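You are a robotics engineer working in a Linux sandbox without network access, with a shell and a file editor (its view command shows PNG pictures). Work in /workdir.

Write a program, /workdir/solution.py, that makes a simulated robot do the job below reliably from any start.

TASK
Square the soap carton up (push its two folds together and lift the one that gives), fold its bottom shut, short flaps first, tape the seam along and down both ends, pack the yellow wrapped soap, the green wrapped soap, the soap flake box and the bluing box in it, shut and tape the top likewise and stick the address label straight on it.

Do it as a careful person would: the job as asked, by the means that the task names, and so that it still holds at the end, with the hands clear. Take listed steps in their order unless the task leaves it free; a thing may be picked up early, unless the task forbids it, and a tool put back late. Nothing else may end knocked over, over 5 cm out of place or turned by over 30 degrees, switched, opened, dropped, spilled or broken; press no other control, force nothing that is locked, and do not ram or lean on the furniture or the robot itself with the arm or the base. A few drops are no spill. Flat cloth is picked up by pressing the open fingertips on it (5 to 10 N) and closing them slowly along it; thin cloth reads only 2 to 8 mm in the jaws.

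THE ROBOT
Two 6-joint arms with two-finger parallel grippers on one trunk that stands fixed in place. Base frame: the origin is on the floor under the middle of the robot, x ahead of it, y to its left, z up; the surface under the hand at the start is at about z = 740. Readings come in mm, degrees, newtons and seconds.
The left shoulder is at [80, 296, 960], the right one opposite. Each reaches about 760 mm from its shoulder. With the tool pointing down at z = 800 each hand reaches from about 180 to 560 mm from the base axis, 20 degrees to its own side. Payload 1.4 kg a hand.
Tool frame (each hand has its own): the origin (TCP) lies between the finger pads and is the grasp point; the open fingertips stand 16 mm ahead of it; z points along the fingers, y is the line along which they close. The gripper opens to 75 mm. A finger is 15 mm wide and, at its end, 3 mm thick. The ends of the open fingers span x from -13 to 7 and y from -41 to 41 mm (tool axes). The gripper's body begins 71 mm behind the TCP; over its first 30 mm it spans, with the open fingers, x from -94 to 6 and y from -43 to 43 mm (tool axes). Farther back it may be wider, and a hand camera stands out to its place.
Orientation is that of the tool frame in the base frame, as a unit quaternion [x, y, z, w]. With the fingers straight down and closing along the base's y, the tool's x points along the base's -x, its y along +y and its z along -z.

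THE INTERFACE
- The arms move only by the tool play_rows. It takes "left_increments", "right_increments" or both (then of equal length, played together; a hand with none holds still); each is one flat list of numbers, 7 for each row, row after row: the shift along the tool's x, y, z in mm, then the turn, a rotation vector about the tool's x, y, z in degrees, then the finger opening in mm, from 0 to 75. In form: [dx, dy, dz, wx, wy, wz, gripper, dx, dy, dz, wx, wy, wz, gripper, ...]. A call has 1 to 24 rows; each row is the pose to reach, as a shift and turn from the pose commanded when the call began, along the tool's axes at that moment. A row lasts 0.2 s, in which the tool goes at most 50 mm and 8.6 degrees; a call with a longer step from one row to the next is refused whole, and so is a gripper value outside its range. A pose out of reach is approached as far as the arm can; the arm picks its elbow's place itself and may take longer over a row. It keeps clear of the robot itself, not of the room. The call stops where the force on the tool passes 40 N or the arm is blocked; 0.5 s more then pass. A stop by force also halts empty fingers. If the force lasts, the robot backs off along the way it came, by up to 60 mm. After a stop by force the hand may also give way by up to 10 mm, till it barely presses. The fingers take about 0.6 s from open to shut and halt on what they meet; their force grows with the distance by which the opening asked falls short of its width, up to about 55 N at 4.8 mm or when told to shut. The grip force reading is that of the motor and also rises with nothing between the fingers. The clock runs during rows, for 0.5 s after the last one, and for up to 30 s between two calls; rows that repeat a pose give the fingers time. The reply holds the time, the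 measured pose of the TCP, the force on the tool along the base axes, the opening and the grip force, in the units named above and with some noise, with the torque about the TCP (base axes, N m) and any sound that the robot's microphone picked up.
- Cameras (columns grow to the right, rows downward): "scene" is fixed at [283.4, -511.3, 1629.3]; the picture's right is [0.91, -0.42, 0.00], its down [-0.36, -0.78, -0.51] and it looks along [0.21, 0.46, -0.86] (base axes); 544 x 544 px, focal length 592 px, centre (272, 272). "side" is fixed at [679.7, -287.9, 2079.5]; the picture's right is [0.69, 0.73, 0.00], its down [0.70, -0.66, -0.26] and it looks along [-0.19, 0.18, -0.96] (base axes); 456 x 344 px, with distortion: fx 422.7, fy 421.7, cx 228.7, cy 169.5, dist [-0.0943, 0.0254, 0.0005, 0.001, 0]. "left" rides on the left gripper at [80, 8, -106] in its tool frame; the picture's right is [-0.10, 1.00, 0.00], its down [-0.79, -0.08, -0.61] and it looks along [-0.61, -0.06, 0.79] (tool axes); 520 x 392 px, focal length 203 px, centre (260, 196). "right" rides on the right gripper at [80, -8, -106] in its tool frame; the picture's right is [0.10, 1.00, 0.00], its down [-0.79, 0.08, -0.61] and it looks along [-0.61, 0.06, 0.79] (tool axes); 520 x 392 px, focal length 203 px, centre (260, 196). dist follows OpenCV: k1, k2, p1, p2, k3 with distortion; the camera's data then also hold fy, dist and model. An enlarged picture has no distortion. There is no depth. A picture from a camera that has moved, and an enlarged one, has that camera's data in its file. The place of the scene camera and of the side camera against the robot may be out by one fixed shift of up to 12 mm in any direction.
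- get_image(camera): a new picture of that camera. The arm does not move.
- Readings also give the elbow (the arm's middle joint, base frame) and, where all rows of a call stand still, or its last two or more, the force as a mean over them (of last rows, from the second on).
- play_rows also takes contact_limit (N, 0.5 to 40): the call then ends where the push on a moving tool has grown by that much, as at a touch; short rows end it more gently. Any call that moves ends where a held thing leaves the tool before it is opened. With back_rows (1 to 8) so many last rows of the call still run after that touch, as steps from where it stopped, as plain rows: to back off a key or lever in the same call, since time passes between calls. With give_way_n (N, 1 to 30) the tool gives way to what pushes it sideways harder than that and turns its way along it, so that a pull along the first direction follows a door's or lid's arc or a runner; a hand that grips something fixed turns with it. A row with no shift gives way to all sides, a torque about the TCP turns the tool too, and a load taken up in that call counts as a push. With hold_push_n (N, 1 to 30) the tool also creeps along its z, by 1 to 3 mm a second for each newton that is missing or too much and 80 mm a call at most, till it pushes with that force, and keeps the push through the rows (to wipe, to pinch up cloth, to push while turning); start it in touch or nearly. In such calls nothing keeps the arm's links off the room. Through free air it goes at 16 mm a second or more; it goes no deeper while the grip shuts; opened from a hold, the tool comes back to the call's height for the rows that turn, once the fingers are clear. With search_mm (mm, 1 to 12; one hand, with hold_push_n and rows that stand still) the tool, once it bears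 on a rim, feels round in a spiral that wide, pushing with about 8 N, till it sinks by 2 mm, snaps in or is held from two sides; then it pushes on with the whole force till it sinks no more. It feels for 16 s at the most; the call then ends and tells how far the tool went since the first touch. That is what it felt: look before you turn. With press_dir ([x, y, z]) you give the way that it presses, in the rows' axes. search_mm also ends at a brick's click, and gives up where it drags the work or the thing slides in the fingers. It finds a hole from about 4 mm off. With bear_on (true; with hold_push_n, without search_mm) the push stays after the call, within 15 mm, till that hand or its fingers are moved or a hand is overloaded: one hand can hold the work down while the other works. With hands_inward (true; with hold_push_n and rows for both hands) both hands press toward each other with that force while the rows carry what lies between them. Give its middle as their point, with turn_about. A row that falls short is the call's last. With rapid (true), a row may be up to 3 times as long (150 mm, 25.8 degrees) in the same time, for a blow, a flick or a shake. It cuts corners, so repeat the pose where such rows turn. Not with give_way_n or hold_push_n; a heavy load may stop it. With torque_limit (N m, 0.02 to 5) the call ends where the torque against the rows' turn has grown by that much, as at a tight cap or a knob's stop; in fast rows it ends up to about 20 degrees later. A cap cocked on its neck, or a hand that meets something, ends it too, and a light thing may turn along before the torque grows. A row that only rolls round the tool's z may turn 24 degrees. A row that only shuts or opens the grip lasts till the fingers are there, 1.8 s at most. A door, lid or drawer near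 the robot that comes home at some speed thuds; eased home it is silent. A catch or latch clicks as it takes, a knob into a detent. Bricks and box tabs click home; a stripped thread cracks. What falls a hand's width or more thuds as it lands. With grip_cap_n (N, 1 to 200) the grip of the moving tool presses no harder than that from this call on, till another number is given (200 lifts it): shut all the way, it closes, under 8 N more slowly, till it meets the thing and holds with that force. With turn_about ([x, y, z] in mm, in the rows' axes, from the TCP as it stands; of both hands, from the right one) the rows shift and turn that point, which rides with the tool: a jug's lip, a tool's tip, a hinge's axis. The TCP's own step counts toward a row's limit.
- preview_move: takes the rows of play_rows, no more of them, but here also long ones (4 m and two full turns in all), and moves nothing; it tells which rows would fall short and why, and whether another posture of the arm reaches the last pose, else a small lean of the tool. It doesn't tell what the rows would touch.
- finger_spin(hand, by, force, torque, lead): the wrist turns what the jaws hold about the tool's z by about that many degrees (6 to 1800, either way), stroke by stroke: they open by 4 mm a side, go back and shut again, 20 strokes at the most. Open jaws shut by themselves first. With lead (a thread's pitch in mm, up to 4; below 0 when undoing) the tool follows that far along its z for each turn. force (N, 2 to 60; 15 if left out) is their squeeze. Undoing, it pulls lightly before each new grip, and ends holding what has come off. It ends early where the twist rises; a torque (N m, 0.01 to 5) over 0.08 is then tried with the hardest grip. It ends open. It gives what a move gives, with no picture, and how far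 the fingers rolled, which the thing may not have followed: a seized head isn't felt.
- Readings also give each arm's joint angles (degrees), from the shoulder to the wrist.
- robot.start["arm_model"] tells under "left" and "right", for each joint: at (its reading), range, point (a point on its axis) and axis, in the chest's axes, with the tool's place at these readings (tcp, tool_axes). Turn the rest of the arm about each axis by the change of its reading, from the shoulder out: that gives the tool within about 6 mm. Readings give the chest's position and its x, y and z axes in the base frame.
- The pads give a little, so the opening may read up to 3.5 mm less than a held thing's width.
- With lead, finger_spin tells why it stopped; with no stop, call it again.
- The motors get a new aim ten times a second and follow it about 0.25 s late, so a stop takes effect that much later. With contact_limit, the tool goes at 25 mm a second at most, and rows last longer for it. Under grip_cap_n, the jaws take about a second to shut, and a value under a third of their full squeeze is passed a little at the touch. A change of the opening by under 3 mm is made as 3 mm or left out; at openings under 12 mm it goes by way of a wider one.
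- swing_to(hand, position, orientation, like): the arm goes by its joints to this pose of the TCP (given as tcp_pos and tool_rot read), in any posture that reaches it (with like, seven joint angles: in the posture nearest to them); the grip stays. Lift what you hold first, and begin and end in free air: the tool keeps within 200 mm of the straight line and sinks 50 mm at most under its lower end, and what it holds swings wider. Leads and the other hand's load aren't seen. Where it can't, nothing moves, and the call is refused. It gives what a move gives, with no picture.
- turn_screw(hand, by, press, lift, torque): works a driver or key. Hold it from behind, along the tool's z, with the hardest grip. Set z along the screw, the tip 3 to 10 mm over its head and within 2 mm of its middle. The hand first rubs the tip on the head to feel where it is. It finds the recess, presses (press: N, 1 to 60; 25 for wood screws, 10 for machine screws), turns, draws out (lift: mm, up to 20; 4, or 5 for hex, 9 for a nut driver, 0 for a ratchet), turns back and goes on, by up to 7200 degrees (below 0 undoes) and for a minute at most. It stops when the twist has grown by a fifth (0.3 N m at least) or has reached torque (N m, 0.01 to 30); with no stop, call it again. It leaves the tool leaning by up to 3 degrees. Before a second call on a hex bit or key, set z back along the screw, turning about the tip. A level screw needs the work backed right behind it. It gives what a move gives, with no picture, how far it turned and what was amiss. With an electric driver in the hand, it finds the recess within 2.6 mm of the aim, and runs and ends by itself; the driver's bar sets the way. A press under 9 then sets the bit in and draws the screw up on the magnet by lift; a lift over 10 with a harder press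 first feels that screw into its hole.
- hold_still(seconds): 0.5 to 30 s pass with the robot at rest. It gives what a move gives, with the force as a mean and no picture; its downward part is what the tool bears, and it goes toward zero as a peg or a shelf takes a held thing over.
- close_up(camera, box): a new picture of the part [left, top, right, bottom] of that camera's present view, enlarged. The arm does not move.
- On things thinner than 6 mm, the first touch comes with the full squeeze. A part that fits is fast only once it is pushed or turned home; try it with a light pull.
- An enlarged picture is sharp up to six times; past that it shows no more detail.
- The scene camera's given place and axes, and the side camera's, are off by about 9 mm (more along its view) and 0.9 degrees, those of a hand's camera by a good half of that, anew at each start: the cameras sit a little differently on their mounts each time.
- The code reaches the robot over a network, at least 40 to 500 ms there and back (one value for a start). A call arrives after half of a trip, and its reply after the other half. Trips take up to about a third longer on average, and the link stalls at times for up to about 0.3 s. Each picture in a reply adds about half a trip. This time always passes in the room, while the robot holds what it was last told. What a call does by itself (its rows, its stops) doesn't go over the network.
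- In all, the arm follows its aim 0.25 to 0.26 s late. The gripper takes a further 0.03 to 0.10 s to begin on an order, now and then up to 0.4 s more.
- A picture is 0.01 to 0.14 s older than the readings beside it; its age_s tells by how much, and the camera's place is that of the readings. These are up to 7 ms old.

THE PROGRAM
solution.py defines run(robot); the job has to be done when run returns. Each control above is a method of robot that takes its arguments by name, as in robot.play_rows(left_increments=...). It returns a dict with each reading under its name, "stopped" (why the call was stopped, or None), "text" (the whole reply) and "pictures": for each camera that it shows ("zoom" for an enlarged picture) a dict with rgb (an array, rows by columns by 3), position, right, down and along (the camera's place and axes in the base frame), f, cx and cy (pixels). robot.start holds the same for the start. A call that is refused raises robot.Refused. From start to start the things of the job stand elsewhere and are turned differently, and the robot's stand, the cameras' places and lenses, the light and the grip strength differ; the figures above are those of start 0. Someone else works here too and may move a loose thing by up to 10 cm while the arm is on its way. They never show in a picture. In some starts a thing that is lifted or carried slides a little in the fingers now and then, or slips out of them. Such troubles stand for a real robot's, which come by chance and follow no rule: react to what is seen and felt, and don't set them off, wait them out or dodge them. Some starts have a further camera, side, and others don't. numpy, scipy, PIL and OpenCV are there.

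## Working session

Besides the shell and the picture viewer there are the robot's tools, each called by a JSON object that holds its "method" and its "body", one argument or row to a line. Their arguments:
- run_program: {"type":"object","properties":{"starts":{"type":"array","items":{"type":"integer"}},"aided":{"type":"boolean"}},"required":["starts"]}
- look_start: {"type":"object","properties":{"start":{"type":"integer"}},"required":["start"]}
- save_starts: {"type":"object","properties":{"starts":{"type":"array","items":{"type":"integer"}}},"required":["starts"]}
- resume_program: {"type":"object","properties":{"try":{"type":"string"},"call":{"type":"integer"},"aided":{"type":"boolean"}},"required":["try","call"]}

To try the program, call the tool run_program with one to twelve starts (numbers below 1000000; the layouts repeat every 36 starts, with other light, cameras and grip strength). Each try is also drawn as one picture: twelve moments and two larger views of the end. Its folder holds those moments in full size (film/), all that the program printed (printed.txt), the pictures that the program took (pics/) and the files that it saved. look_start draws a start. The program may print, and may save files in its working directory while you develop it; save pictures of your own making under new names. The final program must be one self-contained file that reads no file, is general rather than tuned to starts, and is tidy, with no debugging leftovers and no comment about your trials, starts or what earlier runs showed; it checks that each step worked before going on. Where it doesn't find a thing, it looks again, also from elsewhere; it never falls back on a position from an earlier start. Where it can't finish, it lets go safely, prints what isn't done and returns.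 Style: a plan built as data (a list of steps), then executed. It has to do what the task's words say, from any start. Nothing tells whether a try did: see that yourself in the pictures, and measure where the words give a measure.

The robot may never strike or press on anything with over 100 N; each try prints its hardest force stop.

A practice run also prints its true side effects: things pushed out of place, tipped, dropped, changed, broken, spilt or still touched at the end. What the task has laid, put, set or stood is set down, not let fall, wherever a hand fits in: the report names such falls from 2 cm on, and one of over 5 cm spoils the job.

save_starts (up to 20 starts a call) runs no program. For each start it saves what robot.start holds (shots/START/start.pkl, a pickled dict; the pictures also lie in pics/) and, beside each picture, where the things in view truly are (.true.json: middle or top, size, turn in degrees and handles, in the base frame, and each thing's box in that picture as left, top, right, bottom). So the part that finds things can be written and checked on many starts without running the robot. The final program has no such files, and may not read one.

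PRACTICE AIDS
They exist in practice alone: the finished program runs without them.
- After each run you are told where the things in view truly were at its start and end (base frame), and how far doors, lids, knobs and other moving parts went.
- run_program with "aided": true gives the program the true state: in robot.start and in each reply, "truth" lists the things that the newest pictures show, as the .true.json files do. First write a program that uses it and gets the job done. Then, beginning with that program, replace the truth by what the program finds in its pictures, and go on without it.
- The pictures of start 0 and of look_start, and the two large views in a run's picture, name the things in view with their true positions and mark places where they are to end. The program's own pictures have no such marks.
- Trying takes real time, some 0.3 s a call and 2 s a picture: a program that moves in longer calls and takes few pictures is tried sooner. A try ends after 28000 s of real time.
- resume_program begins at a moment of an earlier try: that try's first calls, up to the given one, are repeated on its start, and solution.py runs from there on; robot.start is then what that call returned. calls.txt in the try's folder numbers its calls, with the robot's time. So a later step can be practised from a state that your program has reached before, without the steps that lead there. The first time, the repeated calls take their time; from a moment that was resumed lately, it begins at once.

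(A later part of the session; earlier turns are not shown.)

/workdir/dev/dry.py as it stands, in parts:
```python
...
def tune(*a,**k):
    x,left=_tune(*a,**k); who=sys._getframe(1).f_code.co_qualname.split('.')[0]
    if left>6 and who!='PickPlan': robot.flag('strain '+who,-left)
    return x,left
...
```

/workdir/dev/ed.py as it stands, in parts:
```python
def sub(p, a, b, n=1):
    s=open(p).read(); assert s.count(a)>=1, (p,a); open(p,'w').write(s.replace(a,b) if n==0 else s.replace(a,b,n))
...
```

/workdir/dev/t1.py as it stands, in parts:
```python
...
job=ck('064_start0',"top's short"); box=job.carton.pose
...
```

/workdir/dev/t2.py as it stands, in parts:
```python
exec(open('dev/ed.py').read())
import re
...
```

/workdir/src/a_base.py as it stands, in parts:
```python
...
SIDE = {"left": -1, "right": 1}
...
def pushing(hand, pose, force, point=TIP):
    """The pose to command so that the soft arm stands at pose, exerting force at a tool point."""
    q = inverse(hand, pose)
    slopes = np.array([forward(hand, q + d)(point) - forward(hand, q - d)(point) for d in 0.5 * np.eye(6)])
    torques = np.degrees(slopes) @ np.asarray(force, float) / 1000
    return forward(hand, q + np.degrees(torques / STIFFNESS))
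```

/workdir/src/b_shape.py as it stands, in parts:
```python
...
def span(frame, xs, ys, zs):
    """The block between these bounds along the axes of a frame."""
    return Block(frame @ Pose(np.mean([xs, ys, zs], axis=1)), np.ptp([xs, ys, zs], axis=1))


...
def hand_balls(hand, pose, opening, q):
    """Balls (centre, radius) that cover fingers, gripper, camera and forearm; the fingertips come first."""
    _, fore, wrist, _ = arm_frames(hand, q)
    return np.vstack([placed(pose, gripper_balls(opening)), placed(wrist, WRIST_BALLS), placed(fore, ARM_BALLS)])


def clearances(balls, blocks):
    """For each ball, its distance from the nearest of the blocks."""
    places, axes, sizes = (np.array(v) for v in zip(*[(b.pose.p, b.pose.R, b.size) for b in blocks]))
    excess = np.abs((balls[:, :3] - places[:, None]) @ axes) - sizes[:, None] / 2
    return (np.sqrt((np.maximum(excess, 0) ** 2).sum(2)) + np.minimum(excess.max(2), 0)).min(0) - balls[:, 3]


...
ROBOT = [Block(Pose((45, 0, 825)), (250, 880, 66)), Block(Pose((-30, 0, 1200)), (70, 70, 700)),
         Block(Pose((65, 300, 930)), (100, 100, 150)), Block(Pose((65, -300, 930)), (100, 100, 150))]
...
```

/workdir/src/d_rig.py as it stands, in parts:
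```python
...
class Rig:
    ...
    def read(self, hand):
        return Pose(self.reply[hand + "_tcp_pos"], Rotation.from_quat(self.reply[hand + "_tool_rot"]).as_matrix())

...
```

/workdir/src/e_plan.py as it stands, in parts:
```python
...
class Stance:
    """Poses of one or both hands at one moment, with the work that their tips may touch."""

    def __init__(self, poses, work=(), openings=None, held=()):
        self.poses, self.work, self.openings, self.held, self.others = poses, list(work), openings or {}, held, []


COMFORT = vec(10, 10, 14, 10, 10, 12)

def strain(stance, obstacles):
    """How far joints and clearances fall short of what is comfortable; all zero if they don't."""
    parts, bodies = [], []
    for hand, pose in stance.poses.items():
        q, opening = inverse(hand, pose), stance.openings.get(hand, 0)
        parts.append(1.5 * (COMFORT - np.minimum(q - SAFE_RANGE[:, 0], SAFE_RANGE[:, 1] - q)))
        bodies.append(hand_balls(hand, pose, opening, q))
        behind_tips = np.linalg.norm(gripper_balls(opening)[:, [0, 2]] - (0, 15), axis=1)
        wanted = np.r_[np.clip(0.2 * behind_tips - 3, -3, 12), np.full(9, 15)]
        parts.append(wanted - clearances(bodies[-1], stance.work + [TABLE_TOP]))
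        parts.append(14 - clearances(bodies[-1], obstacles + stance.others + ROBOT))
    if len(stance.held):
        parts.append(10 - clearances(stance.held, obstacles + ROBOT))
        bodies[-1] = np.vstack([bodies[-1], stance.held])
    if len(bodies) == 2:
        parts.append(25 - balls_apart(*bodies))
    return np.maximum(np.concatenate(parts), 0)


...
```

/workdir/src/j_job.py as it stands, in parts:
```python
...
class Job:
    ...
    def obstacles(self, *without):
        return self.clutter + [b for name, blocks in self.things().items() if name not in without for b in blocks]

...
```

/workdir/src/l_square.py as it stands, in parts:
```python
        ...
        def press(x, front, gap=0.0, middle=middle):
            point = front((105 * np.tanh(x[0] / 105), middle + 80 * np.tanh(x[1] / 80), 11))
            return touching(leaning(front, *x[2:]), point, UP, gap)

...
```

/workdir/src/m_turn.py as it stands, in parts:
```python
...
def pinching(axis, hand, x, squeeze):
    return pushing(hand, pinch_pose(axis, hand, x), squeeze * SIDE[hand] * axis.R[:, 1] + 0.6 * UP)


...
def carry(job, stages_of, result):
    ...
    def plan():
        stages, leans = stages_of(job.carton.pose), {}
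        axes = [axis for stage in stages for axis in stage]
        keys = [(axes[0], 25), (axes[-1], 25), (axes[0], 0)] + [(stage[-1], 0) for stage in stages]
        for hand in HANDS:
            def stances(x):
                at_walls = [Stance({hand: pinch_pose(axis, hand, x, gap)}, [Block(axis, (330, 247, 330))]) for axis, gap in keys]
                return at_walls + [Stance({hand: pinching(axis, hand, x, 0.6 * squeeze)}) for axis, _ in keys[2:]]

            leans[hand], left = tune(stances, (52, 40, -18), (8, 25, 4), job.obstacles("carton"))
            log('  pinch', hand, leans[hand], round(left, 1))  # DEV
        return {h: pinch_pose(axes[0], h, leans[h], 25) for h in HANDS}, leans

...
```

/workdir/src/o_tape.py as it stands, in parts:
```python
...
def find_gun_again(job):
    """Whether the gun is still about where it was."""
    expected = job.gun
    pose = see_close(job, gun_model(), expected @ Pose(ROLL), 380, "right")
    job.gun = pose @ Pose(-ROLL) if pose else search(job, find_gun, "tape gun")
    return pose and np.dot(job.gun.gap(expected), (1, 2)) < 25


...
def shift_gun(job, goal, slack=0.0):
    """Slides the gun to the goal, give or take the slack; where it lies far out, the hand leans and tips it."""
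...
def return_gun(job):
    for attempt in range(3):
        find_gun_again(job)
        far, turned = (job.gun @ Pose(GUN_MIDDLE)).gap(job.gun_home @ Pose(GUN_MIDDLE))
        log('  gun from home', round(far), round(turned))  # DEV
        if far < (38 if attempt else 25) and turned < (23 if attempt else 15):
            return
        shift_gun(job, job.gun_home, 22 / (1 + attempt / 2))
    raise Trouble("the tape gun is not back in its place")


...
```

{"method": "run_program", "body": {
  "starts": [4]
}}

```text
start 4: the program ran to its end; ended at 87 s after 66 calls; force stops 0; side effects: none; picture: runs/068_start4/film.png
truly, at the start (base frame, mm): soap carton middle [467.0, -282.0, 742.0], turned -104.0 degrees; wrapped soap middle [413.0, 116.0, 759.0], turned -110.0 degrees; soap carton inside top [424.0, -271.0, 828.0], turned -104.0 degrees; wrapped soap middle [374.0, 16.0, 759.0], turned -169.0 degrees; soap flake box middle [605.0, -86.0, 759.0], turned -107.0 degrees; bluing box middle [490.0, -41.0, 756.0], turned -126.0 degrees; address label middle [560.0, 103.0, 815.0], turned -59.0 degrees; soap carton left bottom flap middle [389.0, -226.0, 749.0], turned to 0.0 degrees (shut 90.0, open 0.0); soap carton front bottom flap middle [376.0, -259.0, 742.0], turned to 0.0 degrees (shut 90.0, open 0.0); soap carton left wall middle [476.0, -248.0, 749.0], turned to 2.0 degrees (shut 90.0, open 0.0); soap carton back bottom flap middle [334.0, -424.0, 752.0], turned to 0.0 degrees (shut 90.0, open 0.0); soap carton right bottom flap middle [329.0, -459.0, 745.0], turned to -0.0 degrees (shut 90.0, open 0.0); soap carton back wall middle [425.0, -447.0, 752.0], turned to 178.0 degrees (shut 90.0, open 0.0); soap carton left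 top flap middle [563.0, -271.0, 749.0], turned to 0.0 degrees (shut 90.0, open 0.0); soap carton front top flap middle [558.0, -306.0, 742.0], turned to 0.0 degrees (shut 90.0, open 0.0); soap carton right wall middle [416.0, -481.0, 745.0], turned to 2.0 degrees (shut 90.0, open 0.0)
truly, at the end (base frame, mm): soap carton middle [467.0, -282.0, 742.0], turned -104.0 degrees; wrapped soap middle [413.0, 116.0, 759.0], turned -110.0 degrees; soap carton inside top [424.0, -271.0, 828.0], turned -104.0 degrees; wrapped soap middle [374.0, 16.0, 759.0], turned -169.0 degrees; soap flake box middle [605.0, -86.0, 759.0], turned -107.0 degrees; bluing box middle [490.0, -41.0, 756.0], turned -126.0 degrees; address label middle [560.0, 103.0, 815.0], turned -59.0 degrees; soap carton left bottom flap middle [389.0, -226.0, 749.0], turned to 0.0 degrees (shut 90.0, open 0.0); soap carton front bottom flap middle [376.0, -259.0, 742.0], turned to 0.0 degrees (shut 90.0, open 0.0); soap carton left wall middle [476.0, -248.0, 749.0], turned to 2.0 degrees (shut 90.0, open 0.0); soap carton back bottom flap middle [334.0, -424.0, 752.0], turned to 0.0 degrees (shut 90.0, open 0.0); label feeder middle [582.0, 117.0, 777.0], turned -59.0 degrees; soap carton right bottom flap middle [329.0, -459.0, 745.0], turned to -0.0 degrees (shut 90.0, open 0.0); soap carton back wall middle [425.0, -447.0, 752.0], turned to 178.0 degrees (shut 90.0, open 0.0); soap carton left top flap middle [563.0, -271.0, 749.0], turned to 0.0 degrees (shut 90.0, open 0.0); soap carton front top flap middle [558.0, -306.0, 742.0], turned to 0.0 degrees (shut 90.0, open 0.0)
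truly, parts that move: soap carton left bottom flap turns from 90 (shut) to 0 (open) degrees: 0 at the start, 0 to 0 on the way, 0 at the end; soap carton front bottom flap turns from 90 (shut) to 0 (open) degrees: 0 at the start, 0 to 0 on the way, 0 at the end; soap carton left wall turns from 90 (shut) to 0 (open) degrees: 2 at the start, 2 to 2 on the way, 2 at the end; soap carton back bottom flap turns from 90 (shut) to 0 (open) degrees: 0 at the start, 0 to 0 on the way, 0 at the end; soap carton right bottom flap turns from 90 (shut) to 0 (open) degrees: -0 at the start, -0 to -0 on the way, -0 at the end; soap carton back wall turns from 90 (shut) to 0 (open) degrees: 178 at the start, 178 to 178 on the way, 178 at the end; soap carton left top flap turns from 90 (shut) to 0 (open) degrees: 0 at the start, 0 to 0 on the way, 0 at the end; soap carton front top flap turns from 90 (shut) to 0 (open) degrees: 0 at the start, 0 to 0 on the way, 0 at the end
```

```bash
cd /workdir && cat runs/068_start4/log.txt | sed 's/  */ /g' | cut -c1-170 | grep -v ^STOP
```

```text
J4 [ 8.7 31.1 150.8 -51. 96.9 5.7]
 3 5 plan lag 35 6.7 lag 6 1.1 [0.2 0.2 0.2 0.8 0.2 0.3] [0. 0.2 1.1] None
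 3 6 plan lag 41 8.1 lag 4 0.7 [ 0. 0.3 0.1 0.3 -0.1 0.3] [-0.3 1.3 1.6] None
 3 7 plan lag 48 9.4 lag 10 1.9 [-0. 0.5 0.3 1.1 -0.4 0.1] [ 0. -0.1 1.8] None
 3 8 plan lag 55 10.8 lag 16 3.0 [ 0.1 0.6 0.4 2. -0.5 0.2] [1.2 1.2 4.4] None
 3 9 plan lag 62 12.1 lag 15 3.1 [-0.1 0.6 0.3 2. -1.1 0.1] [0. 1.8 3.7] None
 3 10 plan lag 69 13.5 lag 17 3.4 [ 0.1 0.8 0.4 2. -1.1 0.2] [0. 2. 2.5] None
 3 11 plan lag 76 14.8 lag 20 4.0 [-0. 0.9 0.5 2.4 -1.4 0. ] [1.1 0.4 2.1] None
 3 12 plan lag 82 16.2 lag 18 3.6 [ 0.1 1. 0.3 2.1 -1.4 0.2] [1.3 1.4 5.1] None
 3 13 plan lag 89 17.5 lag 22 4.2 [ 0.2 1.3 0.4 2.3 -1.2 0.2] [1. 1.1 3.1] None
 3 14 plan lag 96 18.9 lag 24 4.5 [ 0.3 1.3 0.7 2.3 -1.4 0.2] [0.8 1.1 3.6] None
 3 15 plan lag 103 20.2 lag 25 4.8 [ 0.3 1.2 0.6 2.6 -1.5 0.2] [2.1 1.5 4.7] None
 3 17 plan lag 116 22.9 lag 4 0.8 [ 0.3 0.5 0. -0. -0.4 0.3] [-0.9 0.2 1.6] None
 0 5 plan lag 35 6.7 lag 7 1.2 [ 0.1 0.5 0.2 0.5 -0. -0.2] [ 0.9 -0.8 1.6] None
 0 6 plan lag 41 8.1 lag 7 1.1 [0.2 0.4 0.3 0.4 0.1 0. ] [-0.1 0.2 2.9] None
 0 7 plan lag 48 9.4 lag 8 1.4 [ 0.1 0.4 0.2 0.8 -0.1 0.1] [-0.4 0.1 0.3] None
 0 8 plan lag 55 10.8 lag 11 2.0 [ 0.2 0.6 0.3 1.1 -0. 0. ] [ 0.3 -1.1 1.9] None
 0 9 plan lag 62 12.1 lag 10 1.7 [ 0.3 0.7 0.3 0.7 -0.2 0.1] [0.1 0.8 1.4] None
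 0 10 plan lag 69 13.5 lag 10 1.7 [ 0.4 0.9 0.2 0.7 -0. 0.4] [ 0. -0.7 1.6] None
 0 11 plan lag 76 14.8 lag 13 2.3 [ 0.4 1. 0.3 1. -0. 0.3] [1.6 0.9 1.9] None
 0 12 plan lag 82 16.2 lag 15 2.7 [ 0.3 1.1 0.5 1.1 -0.4 0.3] [ 1.3 -0.4 1. ] None
 0 13 plan lag 89 17.5 lag 17 2.8 [ 0.1 1.2 0.7 0.8 -0.7 0.2] [-0.1 1.5 3.1] None
 0 14 plan lag 96 18.9 lag 17 2.9 [ 0.2 1.2 0.5 1. -0.8 0.3] [0.5 2. 4.1] None
 0 15 plan lag 103 20.2 lag 18 3.2 [ 0.1 1.2 0.7 1.1 -0.8 0.3] [-1.5 1. 3.7] None
 0 17 plan lag 116 22.9 lag 6 1.4 [ 0.1 0.4 -0.2 1.1 -0.4 0. ] [1. 0.5 2.2] None
J4b no room [ 10.5 54.4 158.7 -102.8 99.8 3.6]
J4c [ 5.6 67.5 72.8 79.2 86.7 4.4]
 3 5 plan lag 25 4.7 lag 28 5.3 [ 0.2 1. 0.1 -6.3 0.6 0.3] [-5.8 1.2 6.5] None
 3 6 plan lag 30 5.6 lag 33 6.0 [ 0.2 1.2 0.1 -7.2 0.6 0.3] [-5.8 0.9 7.7] None
 3 7 plan lag 35 6.6 lag 37 6.7 [ 0.2 1.4 0.1 -8.1 0.6 0.4] [-3.5 0.5 9.1] None
 3 8 plan lag 40 7.5 lag 41 7.6 [ 0.2 1.5 0.2 -9.3 0.7 0.4] [-3.6 0.9 9.4] None
 3 9 plan lag 45 8.5 lag 46 8.5 [ 0.2 1.6 0.3 -10.4 0.7 0.4] [-1.6 1.4 9.9] None
 3 10 plan lag 50 9.4 lag 51 9.4 [ 0.2 1.9 0.1 -11.4 0.7 0.4] [-7.6 1.6 11.3] None
 3 11 plan lag 55 10.3 lag 55 10.3 [ 0.1 2. 0.3 -12.6 0.6 0.4] [-3.9 1.2 11.9] None
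 3 12 plan lag 60 11.3 lag 59 11.1 [ 0.2 2.2 0.2 -13.5 0.8 0.5] [-1.2 0.6 13.1] None
 3 13 plan lag 65 12.2 lag 64 11.9 [ 0.2 2.5 0. -14.4 0.8 0.5] [-5.1 1.8 14.6] None
 3 14 plan lag 69 13.2 lag 69 12.9 [ 0.2 2.6 0.1 -15.6 0.9 0.5] [-4. 1. 15.] None
 3 15 plan lag 74 14.1 lag 73 13.6 [ 0.1 2.9 -0.1 -16.4 0.8 0.4] [-3.7 1.2 15.7] None
 3 17 plan lag 84 16.0 lag 82 15.4 [ 0.1 3.1 0. -18.6 1. 0.6] [-4.5 0.6 18. ] None
 0 5 plan lag 25 4.7 lag 25 4.2 [ 0.1 1. 0.8 -5.9 0.6 0.3] [1.9 0.2 6.5] None
 0 6 plan lag 30 5.6 lag 30 5.2 [ 0.1 1.2 0.7 -6.9 0.7 0.4] [-4.5 0.3 7.1] None
 0 7 plan lag 35 6.6 lag 33 5.6 [ 0.2 1.5 0.5 -7.5 0.8 0.3] [0.9 1.2 8.4] None
 0 8 plan lag 40 7.5 lag 37 6.3 [ 0.2 1.7 0.3 -8.3 0.8 0.4] [0.2 1. 8.4] None
 0 9 plan lag 45 8.5 lag 42 7.1 [ 0.2 2. 0.2 -9.2 0.8 0.4] [-3. 1.5 11.5] None
 0 10 plan lag 50 9.4 lag 46 7.8 [ 0.1 2.3 -0. -10. 0.9 0.4] [-1.1 0.7 9.1] None
 0 11 plan lag 55 10.3 lag 51 8.6 [ 0.1 2.5 -0.2 -10.9 0.8 0.5] [-4.2 1.1 13. ] None
 0 12 plan lag 60 11.3 lag 55 9.4 [ 0.1 2.8 -0.1 -12. 0.7 0.4] [ 0.2 0.5 11.7] None
 0 13 plan lag 65 12.2 lag 60 10.5 [ 0.2 2.8 -0. -13.2 0.8 0.6] [-5.8 2. 13.8] None
 0 14 plan lag 69 13.2 lag 64 11.3 [ 0.2 3. -0. -14.2 0.9 0.6] [-2.7 0.5 15.5] None
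 0 15 plan lag 74 14.1 lag 69 12.2 [ 0.1 3.2 -0. -15.3 1. 0.6] [-4.3 0.6 16.4] None
 0 17 plan lag 84 16.0 lag 78 14.1 [ 0.1 3.4 0.1 -17.6 0.9 0.9] [-13.9 2.1 20.3] None
```

```bash
cd /workdir; cat src/l_square.py src/f_carton.py
```

```text
# ---------------------------------------------------------------- making room and squaring the carton

PAD, PAD_NORMAL = vec(0, 7.7, 3), vec(0, cos(20), sin(20))
RAMP, LOW_RAMP = -32, -43


def at_fold(hand, front, across, height, lean, force=(0, 0), spin=0.0):
    """A closed hand with its fingertip (left) or the finger's outside (right) in the carton's middle plane."""
    point, axes = (TIP if hand == "left" else PAD), front.R @ rx(lean) @ DOWN @ turn(spin * PAD_NORMAL)
    pose = Pose(front((0, across, height)) - axes @ point, axes)
    return pushing(hand, pose, front.R @ vec(0, *force), point) if any(force) else pose


def at_corner(front, wall, spin, push=0.0, draw=0.0):
    """The right hand under the fold that rises, pushing along the right wall and drawing it round."""
    force = push * vec(cos(wall), -sin(wall)) + draw * vec(sin(wall), cos(wall))
    return at_fold("right", front, -114 - 170 * cos(wall) - 3 * sin(wall), 7.5 + 170 * sin(wall),
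                   np.interp(wall, (35, 65, 90, 135), (0, -25, -28, -36)), force, np.interp(wall, (20, 70), (0, spin)))


def corner_spin(rig, front):
    """The spin of the right hand that leaves its joints most room on the fold's way, and that room."""
    rooms = {spin: min(rig.room("right", at_corner(front, wall, spin)) for wall in (35, 70, 90, 110, 137))
             for spin in range(-60, 61, 10)}
    spin = max(rooms, key=lambda s: min(rooms[s], 15) - abs(s) / 20)
    return spin, rooms[spin]


def flat_block(front):
    return span(front, (-137, 137), (-292, 122), (0, 15))


def squaring_zone(front):
    """The space that carton and hands sweep in squaring and the quarter turn."""
    return [span(front, (-137, 165), (-292, 125), (0, 180)), span(front @ Pose((0, 120, 0), rx(43)), (-137, 137), (0, 175), (-4, 60)),
            span(front, (-12, 45), (120, 215), (0, 100)), span(front, (-20, 100), (130, 235), (28, 100)),
            span(front, (-12, 55), (-332, -290), (0, 100))]


def working_zone(work):
    return [span(work, (-150, 130), (-135, 135), (0, 250))]


def drag_routes(start, goal):
    back = Pose((goal.p[0], *start.p[1:]), start.R)
    return [[start, goal], [start, back, goal], [start, Pose(back.p, goal.R), goal], [start, Pose(goal.p, start.R), goal]]


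def drag_zone(route):
    return [flat_block(a.towards(b, share)) for a, b in zip(route, route[1:]) for share in (0.25, 0.5, 0.75, 1)]


def choose_places(job):
    """Where to square the carton, how to draw it there and where to work on it: in easy reach,
    clear of the feeder and the gun, and with few goods in the way."""
    rig, things, start = job.rig, job.things(), job.carton.front()
    fixed = np.vstack([block.dots() for block in things["feeder"] + things["gun"]])
    goods = [good.dots() for good in job.goods.values()]
    room_now = np.minimum(clearances(fixed, [flat_block(start)]) - 1, 15)

    def crowding(zone, wanted):
        return np.max(wanted - clearances(fixed, zone), initial=0) + 1.5 * sum(clearances(g, zone).min() < 12 for g in goods)

    def work_cost(work):
        off_table = max(0, job.table.near + 135 - work.p[0])
        return crowding(working_zone(work), 22) + math.dist(work.p[:2], (420, -175)) / 8 + off_table / 3

    job.work = min((Pose((x, y, TABLE), rz(35)) for x in range(385, 441, 11) for y in range(-215, -140, 10)), key=work_cost)
    options = []
    for x, y, yaw in itertools.product(range(370, 441, 14), range(-246, -60, 16), (0, 4, 8)):
        front = Pose((x, y, TABLE), rz(yaw))
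        cost = crowding(squaring_zone(front), 15) + max(0, job.table.near + 90 - x) + math.dist((x, y), (400, -170)) / 40
        options.append((cost, front))
    best = np.inf, None, None
    for cost, front in sorted(options, key=lambda option: option[0]):
        if cost > best[0]:
            break
        pressed = {"left": at_fold("left", front, 122, 0, RAMP, (-20, -12)), "right": at_fold("right", front, -286, 36, 0, (22, 0))}
        rooms = [rig.room(h, pose) for h, pose in pressed.items()] + [corner_spin(rig, front)[1]]
        cost += max(0, 10 - min(rooms)) * 1.5
        for route in drag_routes(start, front):
            best = min(best, (cost + crowding(drag_zone(route), room_now) + len(route) / 3, front, route), key=lambda b: b[0])
    cost, job.square_at, job.route = best
    spot = Pose(hand_over_spot(job))
    job.zone = (drag_zone(job.route) + squaring_zone(job.square_at) + working_zone(job.work)
                + [span(spot, (-55, 55), (-55, 55), (0, 50))])
    log('places', job.square_at.p, heading(job.square_at.R[:, 0]), 'route', len(job.route), 'work', job.work.p, 'cost %.1f %.1f' % (cost, work_cost(job.work)))  # DEV


def make_room(job):
    """Sets aside the goods that lie where the carton and the hands will need room."""
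    choose_places(job)
    for _ in range(len(GOODS) + 1):
        in_way = [name for name, good in job.goods.items() if clearances(good.dots(), job.zone[:-1]).min() < 10]
        if not in_way:
            return
        shift_good(job, min(in_way, key=lambda name: PickPlan(job, name, "left").strain), False)
    raise Trouble("goods still lie in the way")


def drag_plan(job, route):
    """For each hand, its pose on the flat carton as a function of the carton's place and of a gap."""
    presses = {}
    for hand, middle in (("left", 25), ("right", -175)):
        def press(x, front, gap=0.0, middle=middle):
            point = front((105 * np.tanh(x[0] / 105), middle + 80 * np.tanh(x[1] / 80), 11))
            return touching(leaning(front, *x[2:]), point, UP, gap)

        def stances(x):
            return [Stance({hand: press(x, front, gap)}, [span(front, (-137, 137), (-292, 122), (0, 10))])
                    for front in route for gap in (0, 35)]

        usual = (-10, 30, -5, 18, 0) if hand == "left" else (-10, 0, 0, -8, 0)
        x, left = tune(stances, usual, (40, 35, 12, 12, 30), job.obstacles("carton"), [(-70, 110, -30, -35 * SIDE[hand], 0)])
        log('  drag', hand, x, round(left, 1))  # DEV
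        presses[hand] = functools.partial(press, x)
    return presses


def draw_near(job):
    """Slides the flat carton to where it is to be squared, under a fingertip of each hand."""
    rig = job.rig
    for attempt in range(3):
        if job.carton.wall > 10 or np.dot(job.carton.front().gap(job.square_at), (1, 4)) < 14 + 8 * attempt:
            return

        def plan():
            route = [job.carton.front()] + job.route[1:][-1 if attempt else 0:]
            presses = drag_plan(job, route)
            return {h: presses[h](route[0], 35) for h in HANDS}, (route, presses)

        route, presses = approach(job, plan, dict.fromkeys(HANDS, 0))

        def pressing(front, toward):
            drags = {h: presses[h](toward)(TIP) - presses[h](front)(TIP) for h in HANDS}
            return {h: pushing(h, presses[h](front), 3 * d / (np.linalg.norm(d) + 0.5) - 7 * UP) for h, d in drags.items()}

        rig.both([{h: presses[h](route[0]) for h in HANDS}, pressing(route[0], route[0])], step=12, rest=1)
        rig.both([pressing(a.towards(b, k), a.towards(b, k + 0.1)) for a, b in zip(route, route[1:])
                  for k in np.linspace(0, 1, 5)], step=12, spin=3, rest=2)
        st(rig, 'dragged')  # DEV
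        rig.both([pressing(route[-1], route[-1]), {h: presses[h](route[-1], 60) for h in HANDS}], step=15, rest=1)
        job.carton.pose = lying(route[-1], job.carton.wall)
        see_carton(job, reach=48, swing=12)
    raise Trouble("the flat carton does not come along")


def square_up(job):
    """Pushes the two folds together and lifts the right one, then leans the walls over so that they stay square."""
    rig = job.rig

    def plan():
        front, wall = job.carton.front(), job.carton.wall
        right = at_fold("right", front, -308, 50, 0) if wall < 10 else at_corner(front, wall, 0).shifted(front.R @ (0, -25, 25))
        return {"left": at_fold("left", front, 160 + max(0, wall - 60), 50, RAMP if wall < 60 else LOW_RAMP), "right": right}, None

    approach(job, plan, dict.fromkeys(HANDS, 0))
    front, start = job.carton.front(), job.carton.wall
    spin = corner_spin(rig, front)[0]
    left, right = (functools.partial(at_fold, hand, front) for hand in HANDS)
    job.mishaps = [Carton(lying(front, wall), wall) for wall in (2, 20, 45, 70)]
    rig.both([{"left": left(135, 8, RAMP if start < 60 else LOW_RAMP),
               "right": right(-308, 20, 0) if start < 10 else at_corner(front, start, spin).shifted(front.R @ (0, -18, 6))}], step=20)
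    if start < 10:
        rig.follow({"left": [left(128, 2, RAMP), left(122, 0, RAMP, (-6, -8)), left(122, 0, RAMP, (-7, -12))],
                    "right": [right(-297, 13, 0, (0, -2)), right(-290, 13, 0, (4, -1)), right(-290, 13, 0, (7, 0)),
                              right(-288, 36, 0, (8, 2))]}, step=8)
        rig.both([{"left": left(122, 0, RAMP, (-20, -12)), "right": right(-286, 36, 0, (22, 0))}], step=10, spin=3, rest=1)
    rising = []
    for wall in np.r_[np.arange(max(15, start), 100, 5), 100]:
        push = np.interp(wall, (10, 25, 45, 80, 100), (20, 13, 7, 6, 8)) * (1 if start < 10 else min(1, (wall - start + 4) / 14))
        rising.append({"left": left(124, 0, np.interp(wall, (55, 95), (RAMP, LOW_RAMP)), (-push * max(0, cos(wall)) - 1.5, -6)),
                       "right": at_corner(front, wall, spin, push, 2)})
    rig.both(rising, step=14, spin=4, rest=1)
    dev_note(job, 'square')  # DEV
    job.carton = Carton(lying(front, 100), 100)
    rig.go("left", left(140, 16, LOW_RAMP), left(205, 110, LOW_RAMP))
    job.travel({"left": left(320, 190, -15)})
    rig.go("right", *[at_corner(front, wall, spin, 6, 1.8) for wall in np.linspace(105, 138, 7)], step=14)
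    rig.wait(8)
    dev_note(job, 'over')  # DEV
    rig.go("right", *[at_corner(front, wall, spin, 3) for wall in np.linspace(138, 88, 8)],
           at_corner(front, 88, spin).shifted(front.R @ (0, -25, 30)), step=20)
    job.carton = Carton(lying(front, 88), 88)
    stand_back(job)
    see_carton(job, reach=32, swing=8)
    if abs(job.carton.wall - 90) > 9:
        raise Trouble("the carton has not come square")

# ---------------------------------------------------------------- the carton

BOARD, FLAP = 3.5, 86.0
HALF_LENGTH, HALF_WIDTH, SHORT_HINGE, LONG_HINGE = 121.75, 86.75, 47.0, 50.5
FLAPS = {"left": (0, 1), "right": (0, -1), "far": (1, 0), "near": (-1, 0)}


def flap_frame(box, flap, angle):
    """Frame on the hinge of an upper flap: x out of its outer face, z up the flap. box is the frame
    of the standing carton: in the middle of its walls, y along the seam to the left, z up."""
    x, y = FLAPS[flap]
    return box @ Pose((x * HALF_WIDTH, y * HALF_LENGTH, LONG_HINGE if x else SHORT_HINGE),
                      rz(heading((x, y))) @ ry(-angle))


def carton_blocks(box, angles, solid=True):
    """The standing carton as blocks: its walls down to the table, and the upper flaps at these angles."""
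    depth = box.p[2] - TABLE
    blocks = [Block(flap_frame(box, f, a) @ Pose((0, 0, FLAP / 2)), (BOARD, 233 if FLAPS[f][0] else 163, FLAP))
              for f, a in angles.items()]
    if solid:
        return blocks + [Block(box @ Pose((0, 0, (SHORT_HINGE - depth) / 2)), (177, 247, SHORT_HINGE + depth))]
    return blocks + [Block(flap_frame(box, f, 0) @ Pose((0, 0, -(depth + 50) / 2)),
                           (BOARD, 247 if FLAPS[f][0] else 177, depth + 50)) for f in FLAPS]


def fingertip(axes, normal, opening=0.0, side=0):
    """The point of a fingertip, in the tool frame, that meets a face with this outward normal."""
    return vec(0.5, side * (opening / 2 + 1), 13.5) - vec(6.5, 1.5, 2.5) * np.tanh(3 * axes.T @ normal)


def touching(axes, point, normal, gap=0.0, opening=0.0, side=0):
    return Pose(point + gap * normal - axes @ fingertip(axes, normal, opening, side), axes)


def on_flap(box, flap, angle, radius, along, axes, gap=0.0, opening=0.0, side=0):
    """The hand with a fingertip on the outer face of a flap; along counts toward the box's x or y."""
    frame = flap_frame(box, flap, angle)
    point = frame((BOARD / 2, 0, radius)) + along * box.R[:, 1 if FLAPS[flap][0] else 0]
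    return touching(axes, point, frame.R[:, 0], gap, opening, side)


def flap_push(box, flap, angle, radius):
    """The force that a flap takes, this far from its hinge, on its way to being shut."""
    moment = (290 if FLAPS[flap][0] else 205) * min(1.0, 0.1 + angle / 60)
    return -moment / radius * flap_frame(box, flap, angle).R[:, 0]


def blend(x, at, knots):
    """Numbers between rows of x, which hold at the knots."""
    return np.array([np.interp(at, knots, column) for column in np.reshape(x, (len(knots), -1)).T])
```

```bash
cd /workdir && cat src/j_job.py; cat dev/dry.py
```

```text
# ---------------------------------------------------------------- what is known, and looking again

SURVEY = {"left": [(12, 5, 104, 66, 90, 10), (12, 8, 100, 62, 112, -55), (40, -2, 108, 62, 116, -80),
                   (20, 22, 80, 48, 80, -75), (8, 8, 116, 42, 56, 40), (20, 18, 86, 76, 72, 85)],
          "right": [(6, 5, 104, 66, 90, 5), (-12, 8, 100, 62, 112, -62), (14, -2, 108, 62, 118, -100),
                    (20, 22, 80, 48, 80, -75), (8, 8, 116, 42, 56, 40), (20, 18, 86, 76, 72, 85)]}
REST = {"left": forward("left", (-5, 2, 98, 72, 90, 0)), "right": forward("right", (-18, 2, 98, 72, 90, 0))}
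GUN_BLOCKS = [span(Pose(), (-297, -160), (18, 42), (-29, 18)), span(Pose(), (-165, -52), (-5, 112), (-29, 29)),
              span(Pose(), (-60, 12), (-12, 35), (-29, 27))]
LOOKOUT = {"left": (345, 65, 1085, 100), "right": (255, -355, 952, 0)}
THING_MATCH, CARTON_MATCH, CLEAR_MATCH = 0.4, 0.16, 0.215


class Job:
    """The robot, and all that is known of the table and the things on it."""

    def __init__(self, robot):
        self.rig = Rig(robot)
        self.table = self.carton = self.gun = self.gun_home = self.feeder = None
        self.goods, self.packed, self.clutter, self.mishaps = {}, {}, [], []
        self.square_at = self.route = self.work = self.zone = self.keeping = None
        self.holding, self.pressing, self.lost = {}, False, {}

    def things(self):
        """Blocks for each of the loose things on the table."""
        things = {name: [block] for name, block in self.goods.items()}
        if self.gun:
            things["gun"] = [block.moved(self.gun) for block in GUN_BLOCKS]
        if self.feeder:
            things["feeder"] = [FEEDER.moved(self.feeder), Block(self.feeder, LABEL)]
        if self.carton:
            things["carton"] = self.carton.blocks()
        carried = [name for name, _ in self.holding.values()]
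        return {name: blocks for name, blocks in things.items() if name not in carried}

    def other_goods(self, name):
        return [good for other, good in {**self.goods, **self.packed}.items() if other != name and other not in self.lost]

    def take_up(self, hand, name, grasp, balls):
        self.holding[hand], self.rig.held[hand] = (name, grasp), placed(grasp.inv(), balls)

    def let_be(self, hand, place):
        name, self.rig.held[hand] = self.holding.pop(hand)[0], NOTHING
        if name in GOODS:
            self.goods[name] = place
        if name == "gun":
            self.gun = place

    def obstacles(self, *without):
        return self.clutter + [b for name, blocks in self.things().items() if name not in without for b in blocks]

    def travel(self, goals, grips=None, **options):
        """Takes hands to their goals; an idle hand that would be in the way goes to rest."""
        for hand, goal in list(goals.items()):
            idle = OTHER[hand] not in goals and not (self.keeping or self.pressing)
            wanted = np.vstack([hand_balls(hand, p, 75, inverse(hand, p)) for p in (goal, goal.backed(-80))])
            if idle and balls_apart(wanted, self.rig.balls(OTHER[hand])).min() < 60:
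                goals = {**goals, OTHER[hand]: REST[OTHER[hand]]}
        travel(self.rig, goals, self.obstacles(), grips, **options)


def look_round(job, postures=range(6)):
    """Views of the whole table from several postures of both arms."""
    views = []
    for k in postures:
        job.travel({h: forward(h, SURVEY[h][k]) for h in HANDS}, dict.fromkeys(HANDS, 75), rest=2)
        views += [job.rig.look(camera) for camera in (CAMERAS if k == 1 else HANDS)]
    return views


def sure(found, least, what):
    pose, match = found
    if match < least:
        raise Trouble(f"the {what} is not to be seen")
    return pose


def survey(job):
    """Calibrates arms and cameras by views of the table, and finds all things in them."""
    rig = job.rig
    views = look_round(job)
    calibration = calibrate(views, rig.nominal_mounts)
    log('calibrated', calibration['good'], calibration['miss'])  # DEV
    if min(calibration["good"][h] for h in HANDS) < 150:
        raise Trouble("the cameras show too little of the table")
    rig.adopt(calibration)
    dump('survey.pkl', dict(views=[plain(v) for v in views], start=list(DEV.truth.values())))  # DEV
    middle = level_grid(np.arange(330, 640, 10.0), np.arange(-450, 250, 10.0), TABLE)
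    for camera in CAMERAS:
        tints = [chroma(v.sample(v.rgb, middle))[v.sees(middle)] for v in views if v.camera == camera]
        rig.casts[camera] = np.median(np.vstack(tints), axis=0) - WOOD
    for view in views:
        view.cast = rig.casts[view.camera]
    table = job.table = Table(views)
    for name in sorted(GOODS):
        job.goods[name] = sure(find_good(views, table, name, job.other_goods(name)), THING_MATCH, name)
    job.feeder = sure(find_label(views, table), THING_MATCH, "label")
    job.gun = job.gun_home = sure(find_gun(views, table), THING_MATCH - 0.1, "tape gun")
    job.carton = Carton(sure(find_flat(views, table), CARTON_MATCH, "carton"), 2.0)
    job.clutter = table.clutter(views, [b for blocks in job.things().values() for b in blocks])
    dev_survey(job, views)  # DEV


def stand_back(job, hands=HANDS):
    """Takes hands to where they look down on the carton and leave the scene camera's view of it free."""
    def pose(x):
        return Pose(x[:3], tool_axes(vec(*job.carton.pose.p[:2], TABLE + 50) - x[:3], (-1, 0, -1)) @ rz(x[3]))

    job.travel({h: pose(tune(lambda x: [Stance({h: pose(x)}, openings={h: 75})], LOOKOUT[h], (25, 25, 20, 20), job.obstacles())[0])
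                for h in hands}, rest=2)


def see_carton(job, *flaps, reach=16, swing=5):
    """Measures where the carton is and how the named upper flaps stand; gives how far it was off (mm).
    job.mishaps lists the other ways in which it may have come to lie."""
    before, screens = job.carton, job.obstacles("carton")[len(job.clutter):]

    def fitted(guess, far, turned):
        sight = Sight(views, guess.pose.p, 250 + far, screens)
        seen = Carton(sight.fit(guess.model(), guess.pose, far, turned), guess.wall, guess.upper, guess.lower)
        loose_walls = seen.upper == seen.lower == OPEN and (job.mishaps or seen.wall > 10)
        if loose_walls:
            seen = fit_walls(sight, seen)
        for flap in flaps:
            seen.upper[flap] = flap_angle(sight, seen, flap)
        if flaps or loose_walls:
            seen.pose = sight.fit(seen.model(), seen.pose, 6, 1)
        return seen, sight.match(seen.model(), seen.pose)

    for last_look in (bool(job.keeping or job.holding or job.pressing), True):
        views = job.rig.look_at(before.pose.p, 460 + 2 * reach)
        seen, match = fitted(before, reach, swing)
        if match < CLEAR_MATCH + 0.04 * bool(job.mishaps):
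            log('   weak %.2f' % match)  # DEV
            other, fit = max([fitted(before, 112, 36)] + [fitted(guess, 72, 20) for guess in job.mishaps], key=lambda option: option[1])
            if fit > max(match + 0.03, CLEAR_MATCH - 0.02):
                seen, match = other, fit
        dev_carton(job, views, seen, match, flaps)  # DEV
        if match > (CLEAR_MATCH if job.mishaps and not last_look else CARTON_MATCH - 0.04 * (last_look and not job.mishaps)):
            job.carton, job.mishaps = seen, []
            return np.dot(before.pose.gap(seen.pose), (1, 2.5))
        if last_look:
            raise Trouble("the carton is not to be seen as it should stand")
        stand_back(job)


def fit_walls(sight, carton):
    """The open carton with the angle between its walls measured."""
    for step, count, reach, swing in ((3.0, 6, 24, 2.3), (1.5, 2, 4.5, 0.6)):
        options = [carton.sheared(wall) for wall in np.clip(carton.wall + step * np.arange(-count, count + 1), 2, 135)]
        models = [option.model() for option in options]
        for option, model in zip(options, models):
            option.pose = sight.best_near(model, option.pose, reach, swing, step)[0]
        carton = options[np.argmax([sight.match(m, o.pose, max(1.2, 0.7 * step)) for o, m in zip(options, models)])]
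    return carton


def flap_angle(sight, carton, flap):
    def score(angle, blur):
        return sight.scores(carton.flap_model(flap, angle), carton.pose, np.zeros((1, 3)), blur)[0]

    rough = max(np.arange(-15, 121, 3.0), key=lambda a: score(a, 2.1))
    return max(rough + np.arange(-2, 3.0), key=lambda a: score(a, 1.2))


def approach(job, plan, grips, *flaps):
    """Takes hands to the start that plan() gives with its moves, again if the carton has moved meanwhile."""
    for _ in range(3):
        start, moves = plan()
        job.travel(start, grips, rest=1)
        if see_carton(job, *flaps) < 11:
            if any(job.rig.aim[h].gap(start[h])[0] > 10 for h in start):
                job.travel(start, grips, rest=1)
            return moves
    raise Trouble("the carton does not stay in place")


def see_close(job, model, guess, size, hand):
    """The pose of a thing that is about at guess, from a close look; None if it is not there."""
    views = job.rig.look_at(guess.p, size + 120, ("scene", hand))
    pose, match = best_fit(views, model, [guess], size, 16, 16, job.carton.blocks())
    dev_thing(job, views, model, guess, pose, match)  # DEV
    return pose if match > THING_MATCH else None


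def search(job, find, what):
    """Looks for a thing all over the table: from where the hands are, then from elsewhere."""
    found, match = find([job.rig.look(camera) for camera in CAMERAS], job.table)
    log('   searched', what, match)  # DEV
    if match > THING_MATCH + 0.1:
        return found
    return sure(find(look_round(job, (1, 3, 5)), job.table), THING_MATCH - 0.1, what)
import sys
exec(open('/workdir/dev/lib.py').read())
V=int(os.environ.get('V',0)); DEV.notes=False; DEV.now=0
_log=log
def log(*a):
    if V: _log(*a)
class Fake:
    class Refused(Exception): pass
    def __init__(s):
        s.P={'left':Pose((317,235,1004),DOWN),'right':Pose((271,-17,958),DOWN)}; s.g={h:75. for h in HANDS}; s.t=0; s.job=None; s.pics=0; s.bad={}
        s.start=s.reply(); s.start['pictures']={'scene':dict(rgb=np.zeros((8,8,3),np.uint8),f=1,cx=1,cy=1,position=(0,0,0),right=(1,0,0),down=(0,1,0),along=(0,0,1))}
    def reply(s):
        r=dict(time_s=s.t,stopped=None,text='heard: rip\n' if s.job and s.job.holding.get('right',(0,))[0]=='gun' else '',pictures={})
        if r['text'] and 'rip' in s.job.rig.heard and s.job.rig.aim['right'].p[2]>1 and getattr(s,'cut',0): r['text']='heard: snap'
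        for h in HANDS:
            r[h+'_tcp_pos']=s.P[h].p; r[h+'_tool_rot']=Rotation.from_matrix(s.P[h].R).as_quat(); r[h+'_ft_force']=(0,0,0); r[h+'_joint angles']=[0]*7
            o=s.g[h]
            if o==0 and s.job:
                j=s.job; p=s.P[h].p
                if h in j.holding: n=j.holding[h][0]; o=21.8 if n=='gun' else .4 if n=='label' else GOODS[n][1][1]
                elif any(np.linalg.norm(g.pose.p-p)<40 for g in j.goods.values()): o=min(j.goods.values(),key=lambda g:np.linalg.norm(g.pose.p-p)).size[1]
                elif np.linalg.norm(j.gun((-205,30,0))-p)<50: o=21.8
                elif s.what.endswith('long flap'): o=2.6
                elif 'label' in s.what: o=.4
            r[h+'_opening']=o
        return r
    def flag(s,k,v): s.bad[k]=min(s.bad.get(k,99),round(v))
    def play_rows(s,**k):
        rows={h:np.reshape(k[h+'_increments'],(-1,7)) for h in HANDS if h+'_increments' in k}; P0=dict(s.P); j=s.job
        for i in range(len(next(iter(rows.values())))):
            for h,r in rows.items():
                P=P0[h]@Pose(r[i,:3],turn(r[i,3:6])); a,b=s.P[h].gap(P); assert a<50.01 and b<8.61,(a,b); s.P[h]=P; s.g[h]=r[i,6]
            s.t+=.2
            if not j.carton: continue
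            B={}
            for h in HANDS:
                P=j.rig.to_true(h,s.P[h]); q=inverse(h,P); B[h]=np.vstack([hand_balls(h,P,round(s.g[h]),q),placed(P,j.rig.held[h])])
                if h in rows:
                    room=j.rig.room(h,s.P[h])
                    if room<1: s.flag('limit %s J%d'%(h[0],1+np.minimum(q-SAFE_RANGE[:,0],SAFE_RANGE[:,1]-q).argmin()),room)
                    for n,bl in dict(j.things(),clutter=j.clutter,robot=ROBOT).items():
                        if n=='carton': continue
                        c=clearances(B[h],bl)
                        if c.min()<3 and not (c.argmin()<len(FINGER_BALLS)*2 and (n[:6] in s.what or n=='gun' and 'tape' in s.what or n=='feeder' and 'label' in s.what or n in GOODS and s.what=='make room')): s.flag('%s~%s'%(h[0],n[:7]),c.min())
            d=balls_apart(B['left'],B['right']).min()
            if d<10: s.flag('arms',d)
        s.t+=1.0; return s.reply()
    def hold_still(s,seconds): s.t+=seconds; return s.reply()
def survey_stub(job):
    job.__dict__.update(pload('dev/jobs/%d.pkl'%LAYOUT)); 
    for h in HANDS: job.rig.robot.P[h]=forward(h,SURVEY[h][-1])
    job.rig.reply=job.rig.robot.reply()
    for h in HANDS: job.rig.told[h]=job.rig.read(h); job.rig.aim[h]=job.rig.pose(h); job.rig.led[h]=inverse(h,job.rig.aim[h])
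def see_carton(job,*f,**k): job.rig.robot.pics+=3; return 0
def see_close(job,model,guess,size,hand): job.rig.robot.pics+=2; return guess

def tape_shows(job): return True
def check_stub(job): stand_back(job)
def dev_gun(job,tag): job.rig.robot.cut=tag=='bottom'
def dev_note(job,tag): pass
_tune=tune
def tune(*a,**k):
    x,left=_tune(*a,**k); who=sys._getframe(1).f_code.co_qualname.split('.')[0]
    if left>6 and who!='PickPlan': robot.flag('strain '+who,-left)
    return x,left
for LAYOUT in [int(a) for a in sys.argv[1:]] or sorted(int(os.path.basename(f)[:-4]) for f in glob.glob('dev/jobs/*.pkl')):
    robot=Fake(); job=robot.job=Job(robot); out=[]; c0=time.process_time()
    for what,step,*args in PLAN[:int(os.environ.get("N",99))]:
        robot.what=what; robot.bad={}; t0=robot.t; c1=time.process_time(); log('---',what)
        try: {survey:survey_stub,check_label:check_stub}.get(step,step)(job,*args)
        except Trouble as e: pdump('dev/dry%d.pkl'%LAYOUT,job,robot); out.append('   TROUBLE %s: %s %s'%(what,e,[f.name for f in traceback.extract_tb(e.__traceback__)][1:])); break
        finally:
            if robot.bad: out.append('   %s: %s'%(what,robot.bad))
        log('    t %.0f cpu %.1f'%(robot.t-t0,time.process_time()-c1))
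    print('layout',LAYOUT,'sim %.0f s, %d pics, cpu %.0f'%(robot.t,robot.pics,time.process_time()-c0)); print('\n'.join(out),flush=True)
```

```bash
cd /workdir && cat dev/ed.py; grep -n "pushing" src/n_flaps.py | head; cat > dev/x3.py <<'E'
exec(open('dev/ed.py').read())
sub(O,'''    for attempt in range(3):
        find_gun_again(job)
        far, turned''','''    for attempt in range(3):
        far, turned''')
sub(O,'''        shift_gun(job, job.gun_home, 22 / (1 + attempt / 2))
''','''        shift_gun(job, job.gun_home, 22 / (1 + attempt / 2))
        find_gun_again(job)
''')
sub(E,'''    """Poses of one or both hands at one moment, with the work that their tips may touch."""

    def __init__(self, poses, work=(), openings=None, held=()):
        self.poses, self.work, self.openings, self.held, self.others = poses, list(work), openings or {}, held, []
''','''    """Poses of one or both hands at one moment, with the work that their tips may touch.
    Poses that are only commanded, in order to press on something, need to clear nothing but the robot."""

    def __init__(self, poses, work=(), openings=None, held=(), commanded=False):
        self.poses, self.work, self.openings, self.held = poses, list(work), openings or {}, held
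        self.others, self.commanded = [], commanded
''')
sub(E,'''        bodies.append(hand_balls(hand, pose, opening, q))
''','''        bodies.append(hand_balls(hand, pose, opening, q))
        if stance.commanded:
            parts.append(12 - clearances(bodies[-1], ROBOT))
            continue
''')
sub(L,'''            return [Stance({hand: press(x, front, gap)}, [span(front, (-137, 137), (-292, 122), (0, 10))])
                    for front in route for gap in (0, 35)]
''','''            pressed = [Stance({hand: pushing(hand, press(x, front), (-2, 0, -7))}, commanded=True) for front in route[1:]]
            return pressed + [Stance({hand: press(x, front, gap)}, [span(front, (-137, 137), (-292, 122), (0, 10))])
                              for front in route for gap in (0, 35)]
''')
sub(M,'''[Stance({hand: pinching(axis, hand, x, 0.6 * squeeze)}) for axis, _ in keys[2:]]''','''[Stance({hand: pinching(axis, hand, x, 0.6 * squeeze)}, commanded=True) for axis, _ in keys[2:]]''')
sub(M,'''tune(stances, (52, 40, -18), (8, 25, 4), job.obstacles("carton"))''','''tune(stances, (47 + 5 * SIDE[hand], 40, -18), (8, 25, 4), job.obstacles("carton"))''')
E
python3 dev/x3.py; export OMP_NUM_THREADS=1 OPENBLAS_NUM_THREADS=1; (V=1 N=10 python3 dev/dry.py 4 0 | grep "pinch \|layout\|^   [a-z]*.*{\|drag " > dev/o1.txt &  V=1 N=10 python3 dev/dry.py 19 30| grep "pinch \|layout\|^   [a-z]*.*{\|drag " > dev/o2.txt; wait); cat dev/o1.txt dev/o2.txt
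```

```text
def sub(p, a, b, n=1):
    s=open(p).read(); assert s.count(a)>=1, (p,a); open(p,'w').write(s.replace(a,b) if n==0 else s.replace(a,b,n))
def between(p, a, b, new):
    s=open(p).read(); i=s.index(a); j=s.index(b,i+1) if b else len(s); open(p,'w').write(s[:i]+new+s[j:])
A,B,C,D,E,F,G,H,I,J,K,L,M,N,O,P,Y=['/workdir/src/%s.py'%n for n in 'a_base b_shape c_calib d_rig e_plan f_carton g_gun h_see i_things j_job k_goods l_square m_turn n_flaps o_tape p_label y_run'.split()]
47:        return pushing("right", pose(angle, 0, radius), firmly * flap_push(box, "right", angle, radius))
77:        return pushing(hand, poses[hand](angle), flap_push(box, hand, angle, 60), vec(0, SIDE[hand] * 39, 14))
108:    pose = pushing("left", flap_grip(box, flap, angle, x), -3.5 * UP)
179:    rig.go("left", straddle(box, x, 55), pushing("left", straddle(box, x, 30), -4 * UP), step=15, rest=1)
180:    rig.go("left", pushing("left", straddle(box, x, 0), -12 * UP), grip=55, step=10, rest=3)
layout 4 sim 51 s, 4 pics, cpu 6
  drag left [-10.  30.  -5.  18.   0.] 0.0
  drag right [-10.   0.   0.  -8.   0.] 0.0
  pinch left [ 36.2  23.1 -18.6] 0.2
  pinch right [ 59.   46.  -17.9] 0.1
  pinch left [ 47.8  35.7 -18.7] 0.3
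  pinch right [ 58.9  40.  -18. ] 0.2
layout 0 sim 392 s, 59 pics, cpu 21
   make room: {'l~feeder': 1}
   turn it bottom up: {'l~robot': -5, 'limit r J4': 0}
   fold the bottom's short flaps: {'limit r J4': 0}
   tape the bottom: {'limit l J3': 0, 'limit l J4': 0}
   turn it upright: {'l~robot': -10}
layout 19 sim 39 s, 2 pics, cpu 12
  drag left [  2.3  65.2 -40.   24.3  -1.9] 1.1
  drag right [-10.6   2.2   0.   -6.9   1.1] 0.1
  pinch left [ 39.1  28.5 -17.8] 0.0
  pinch right [ 61.3  42.7 -25.8] 2.2
  pinch left [ 42.8  27.  -18.2] 0.0
  pinch right [ 59.   47.2 -18. ] 0.1
layout 30 sim 422 s, 57 pics, cpu 30
   square the carton up: {'r~gun': -2}
   turn it bottom up: {'limit r J4': 0}
   fold the bottom's short flaps: {'limit r J4': 0}
   tape the bottom: {'limit l J3': 0}
   turn it upright: {'l~robot': -34}
```

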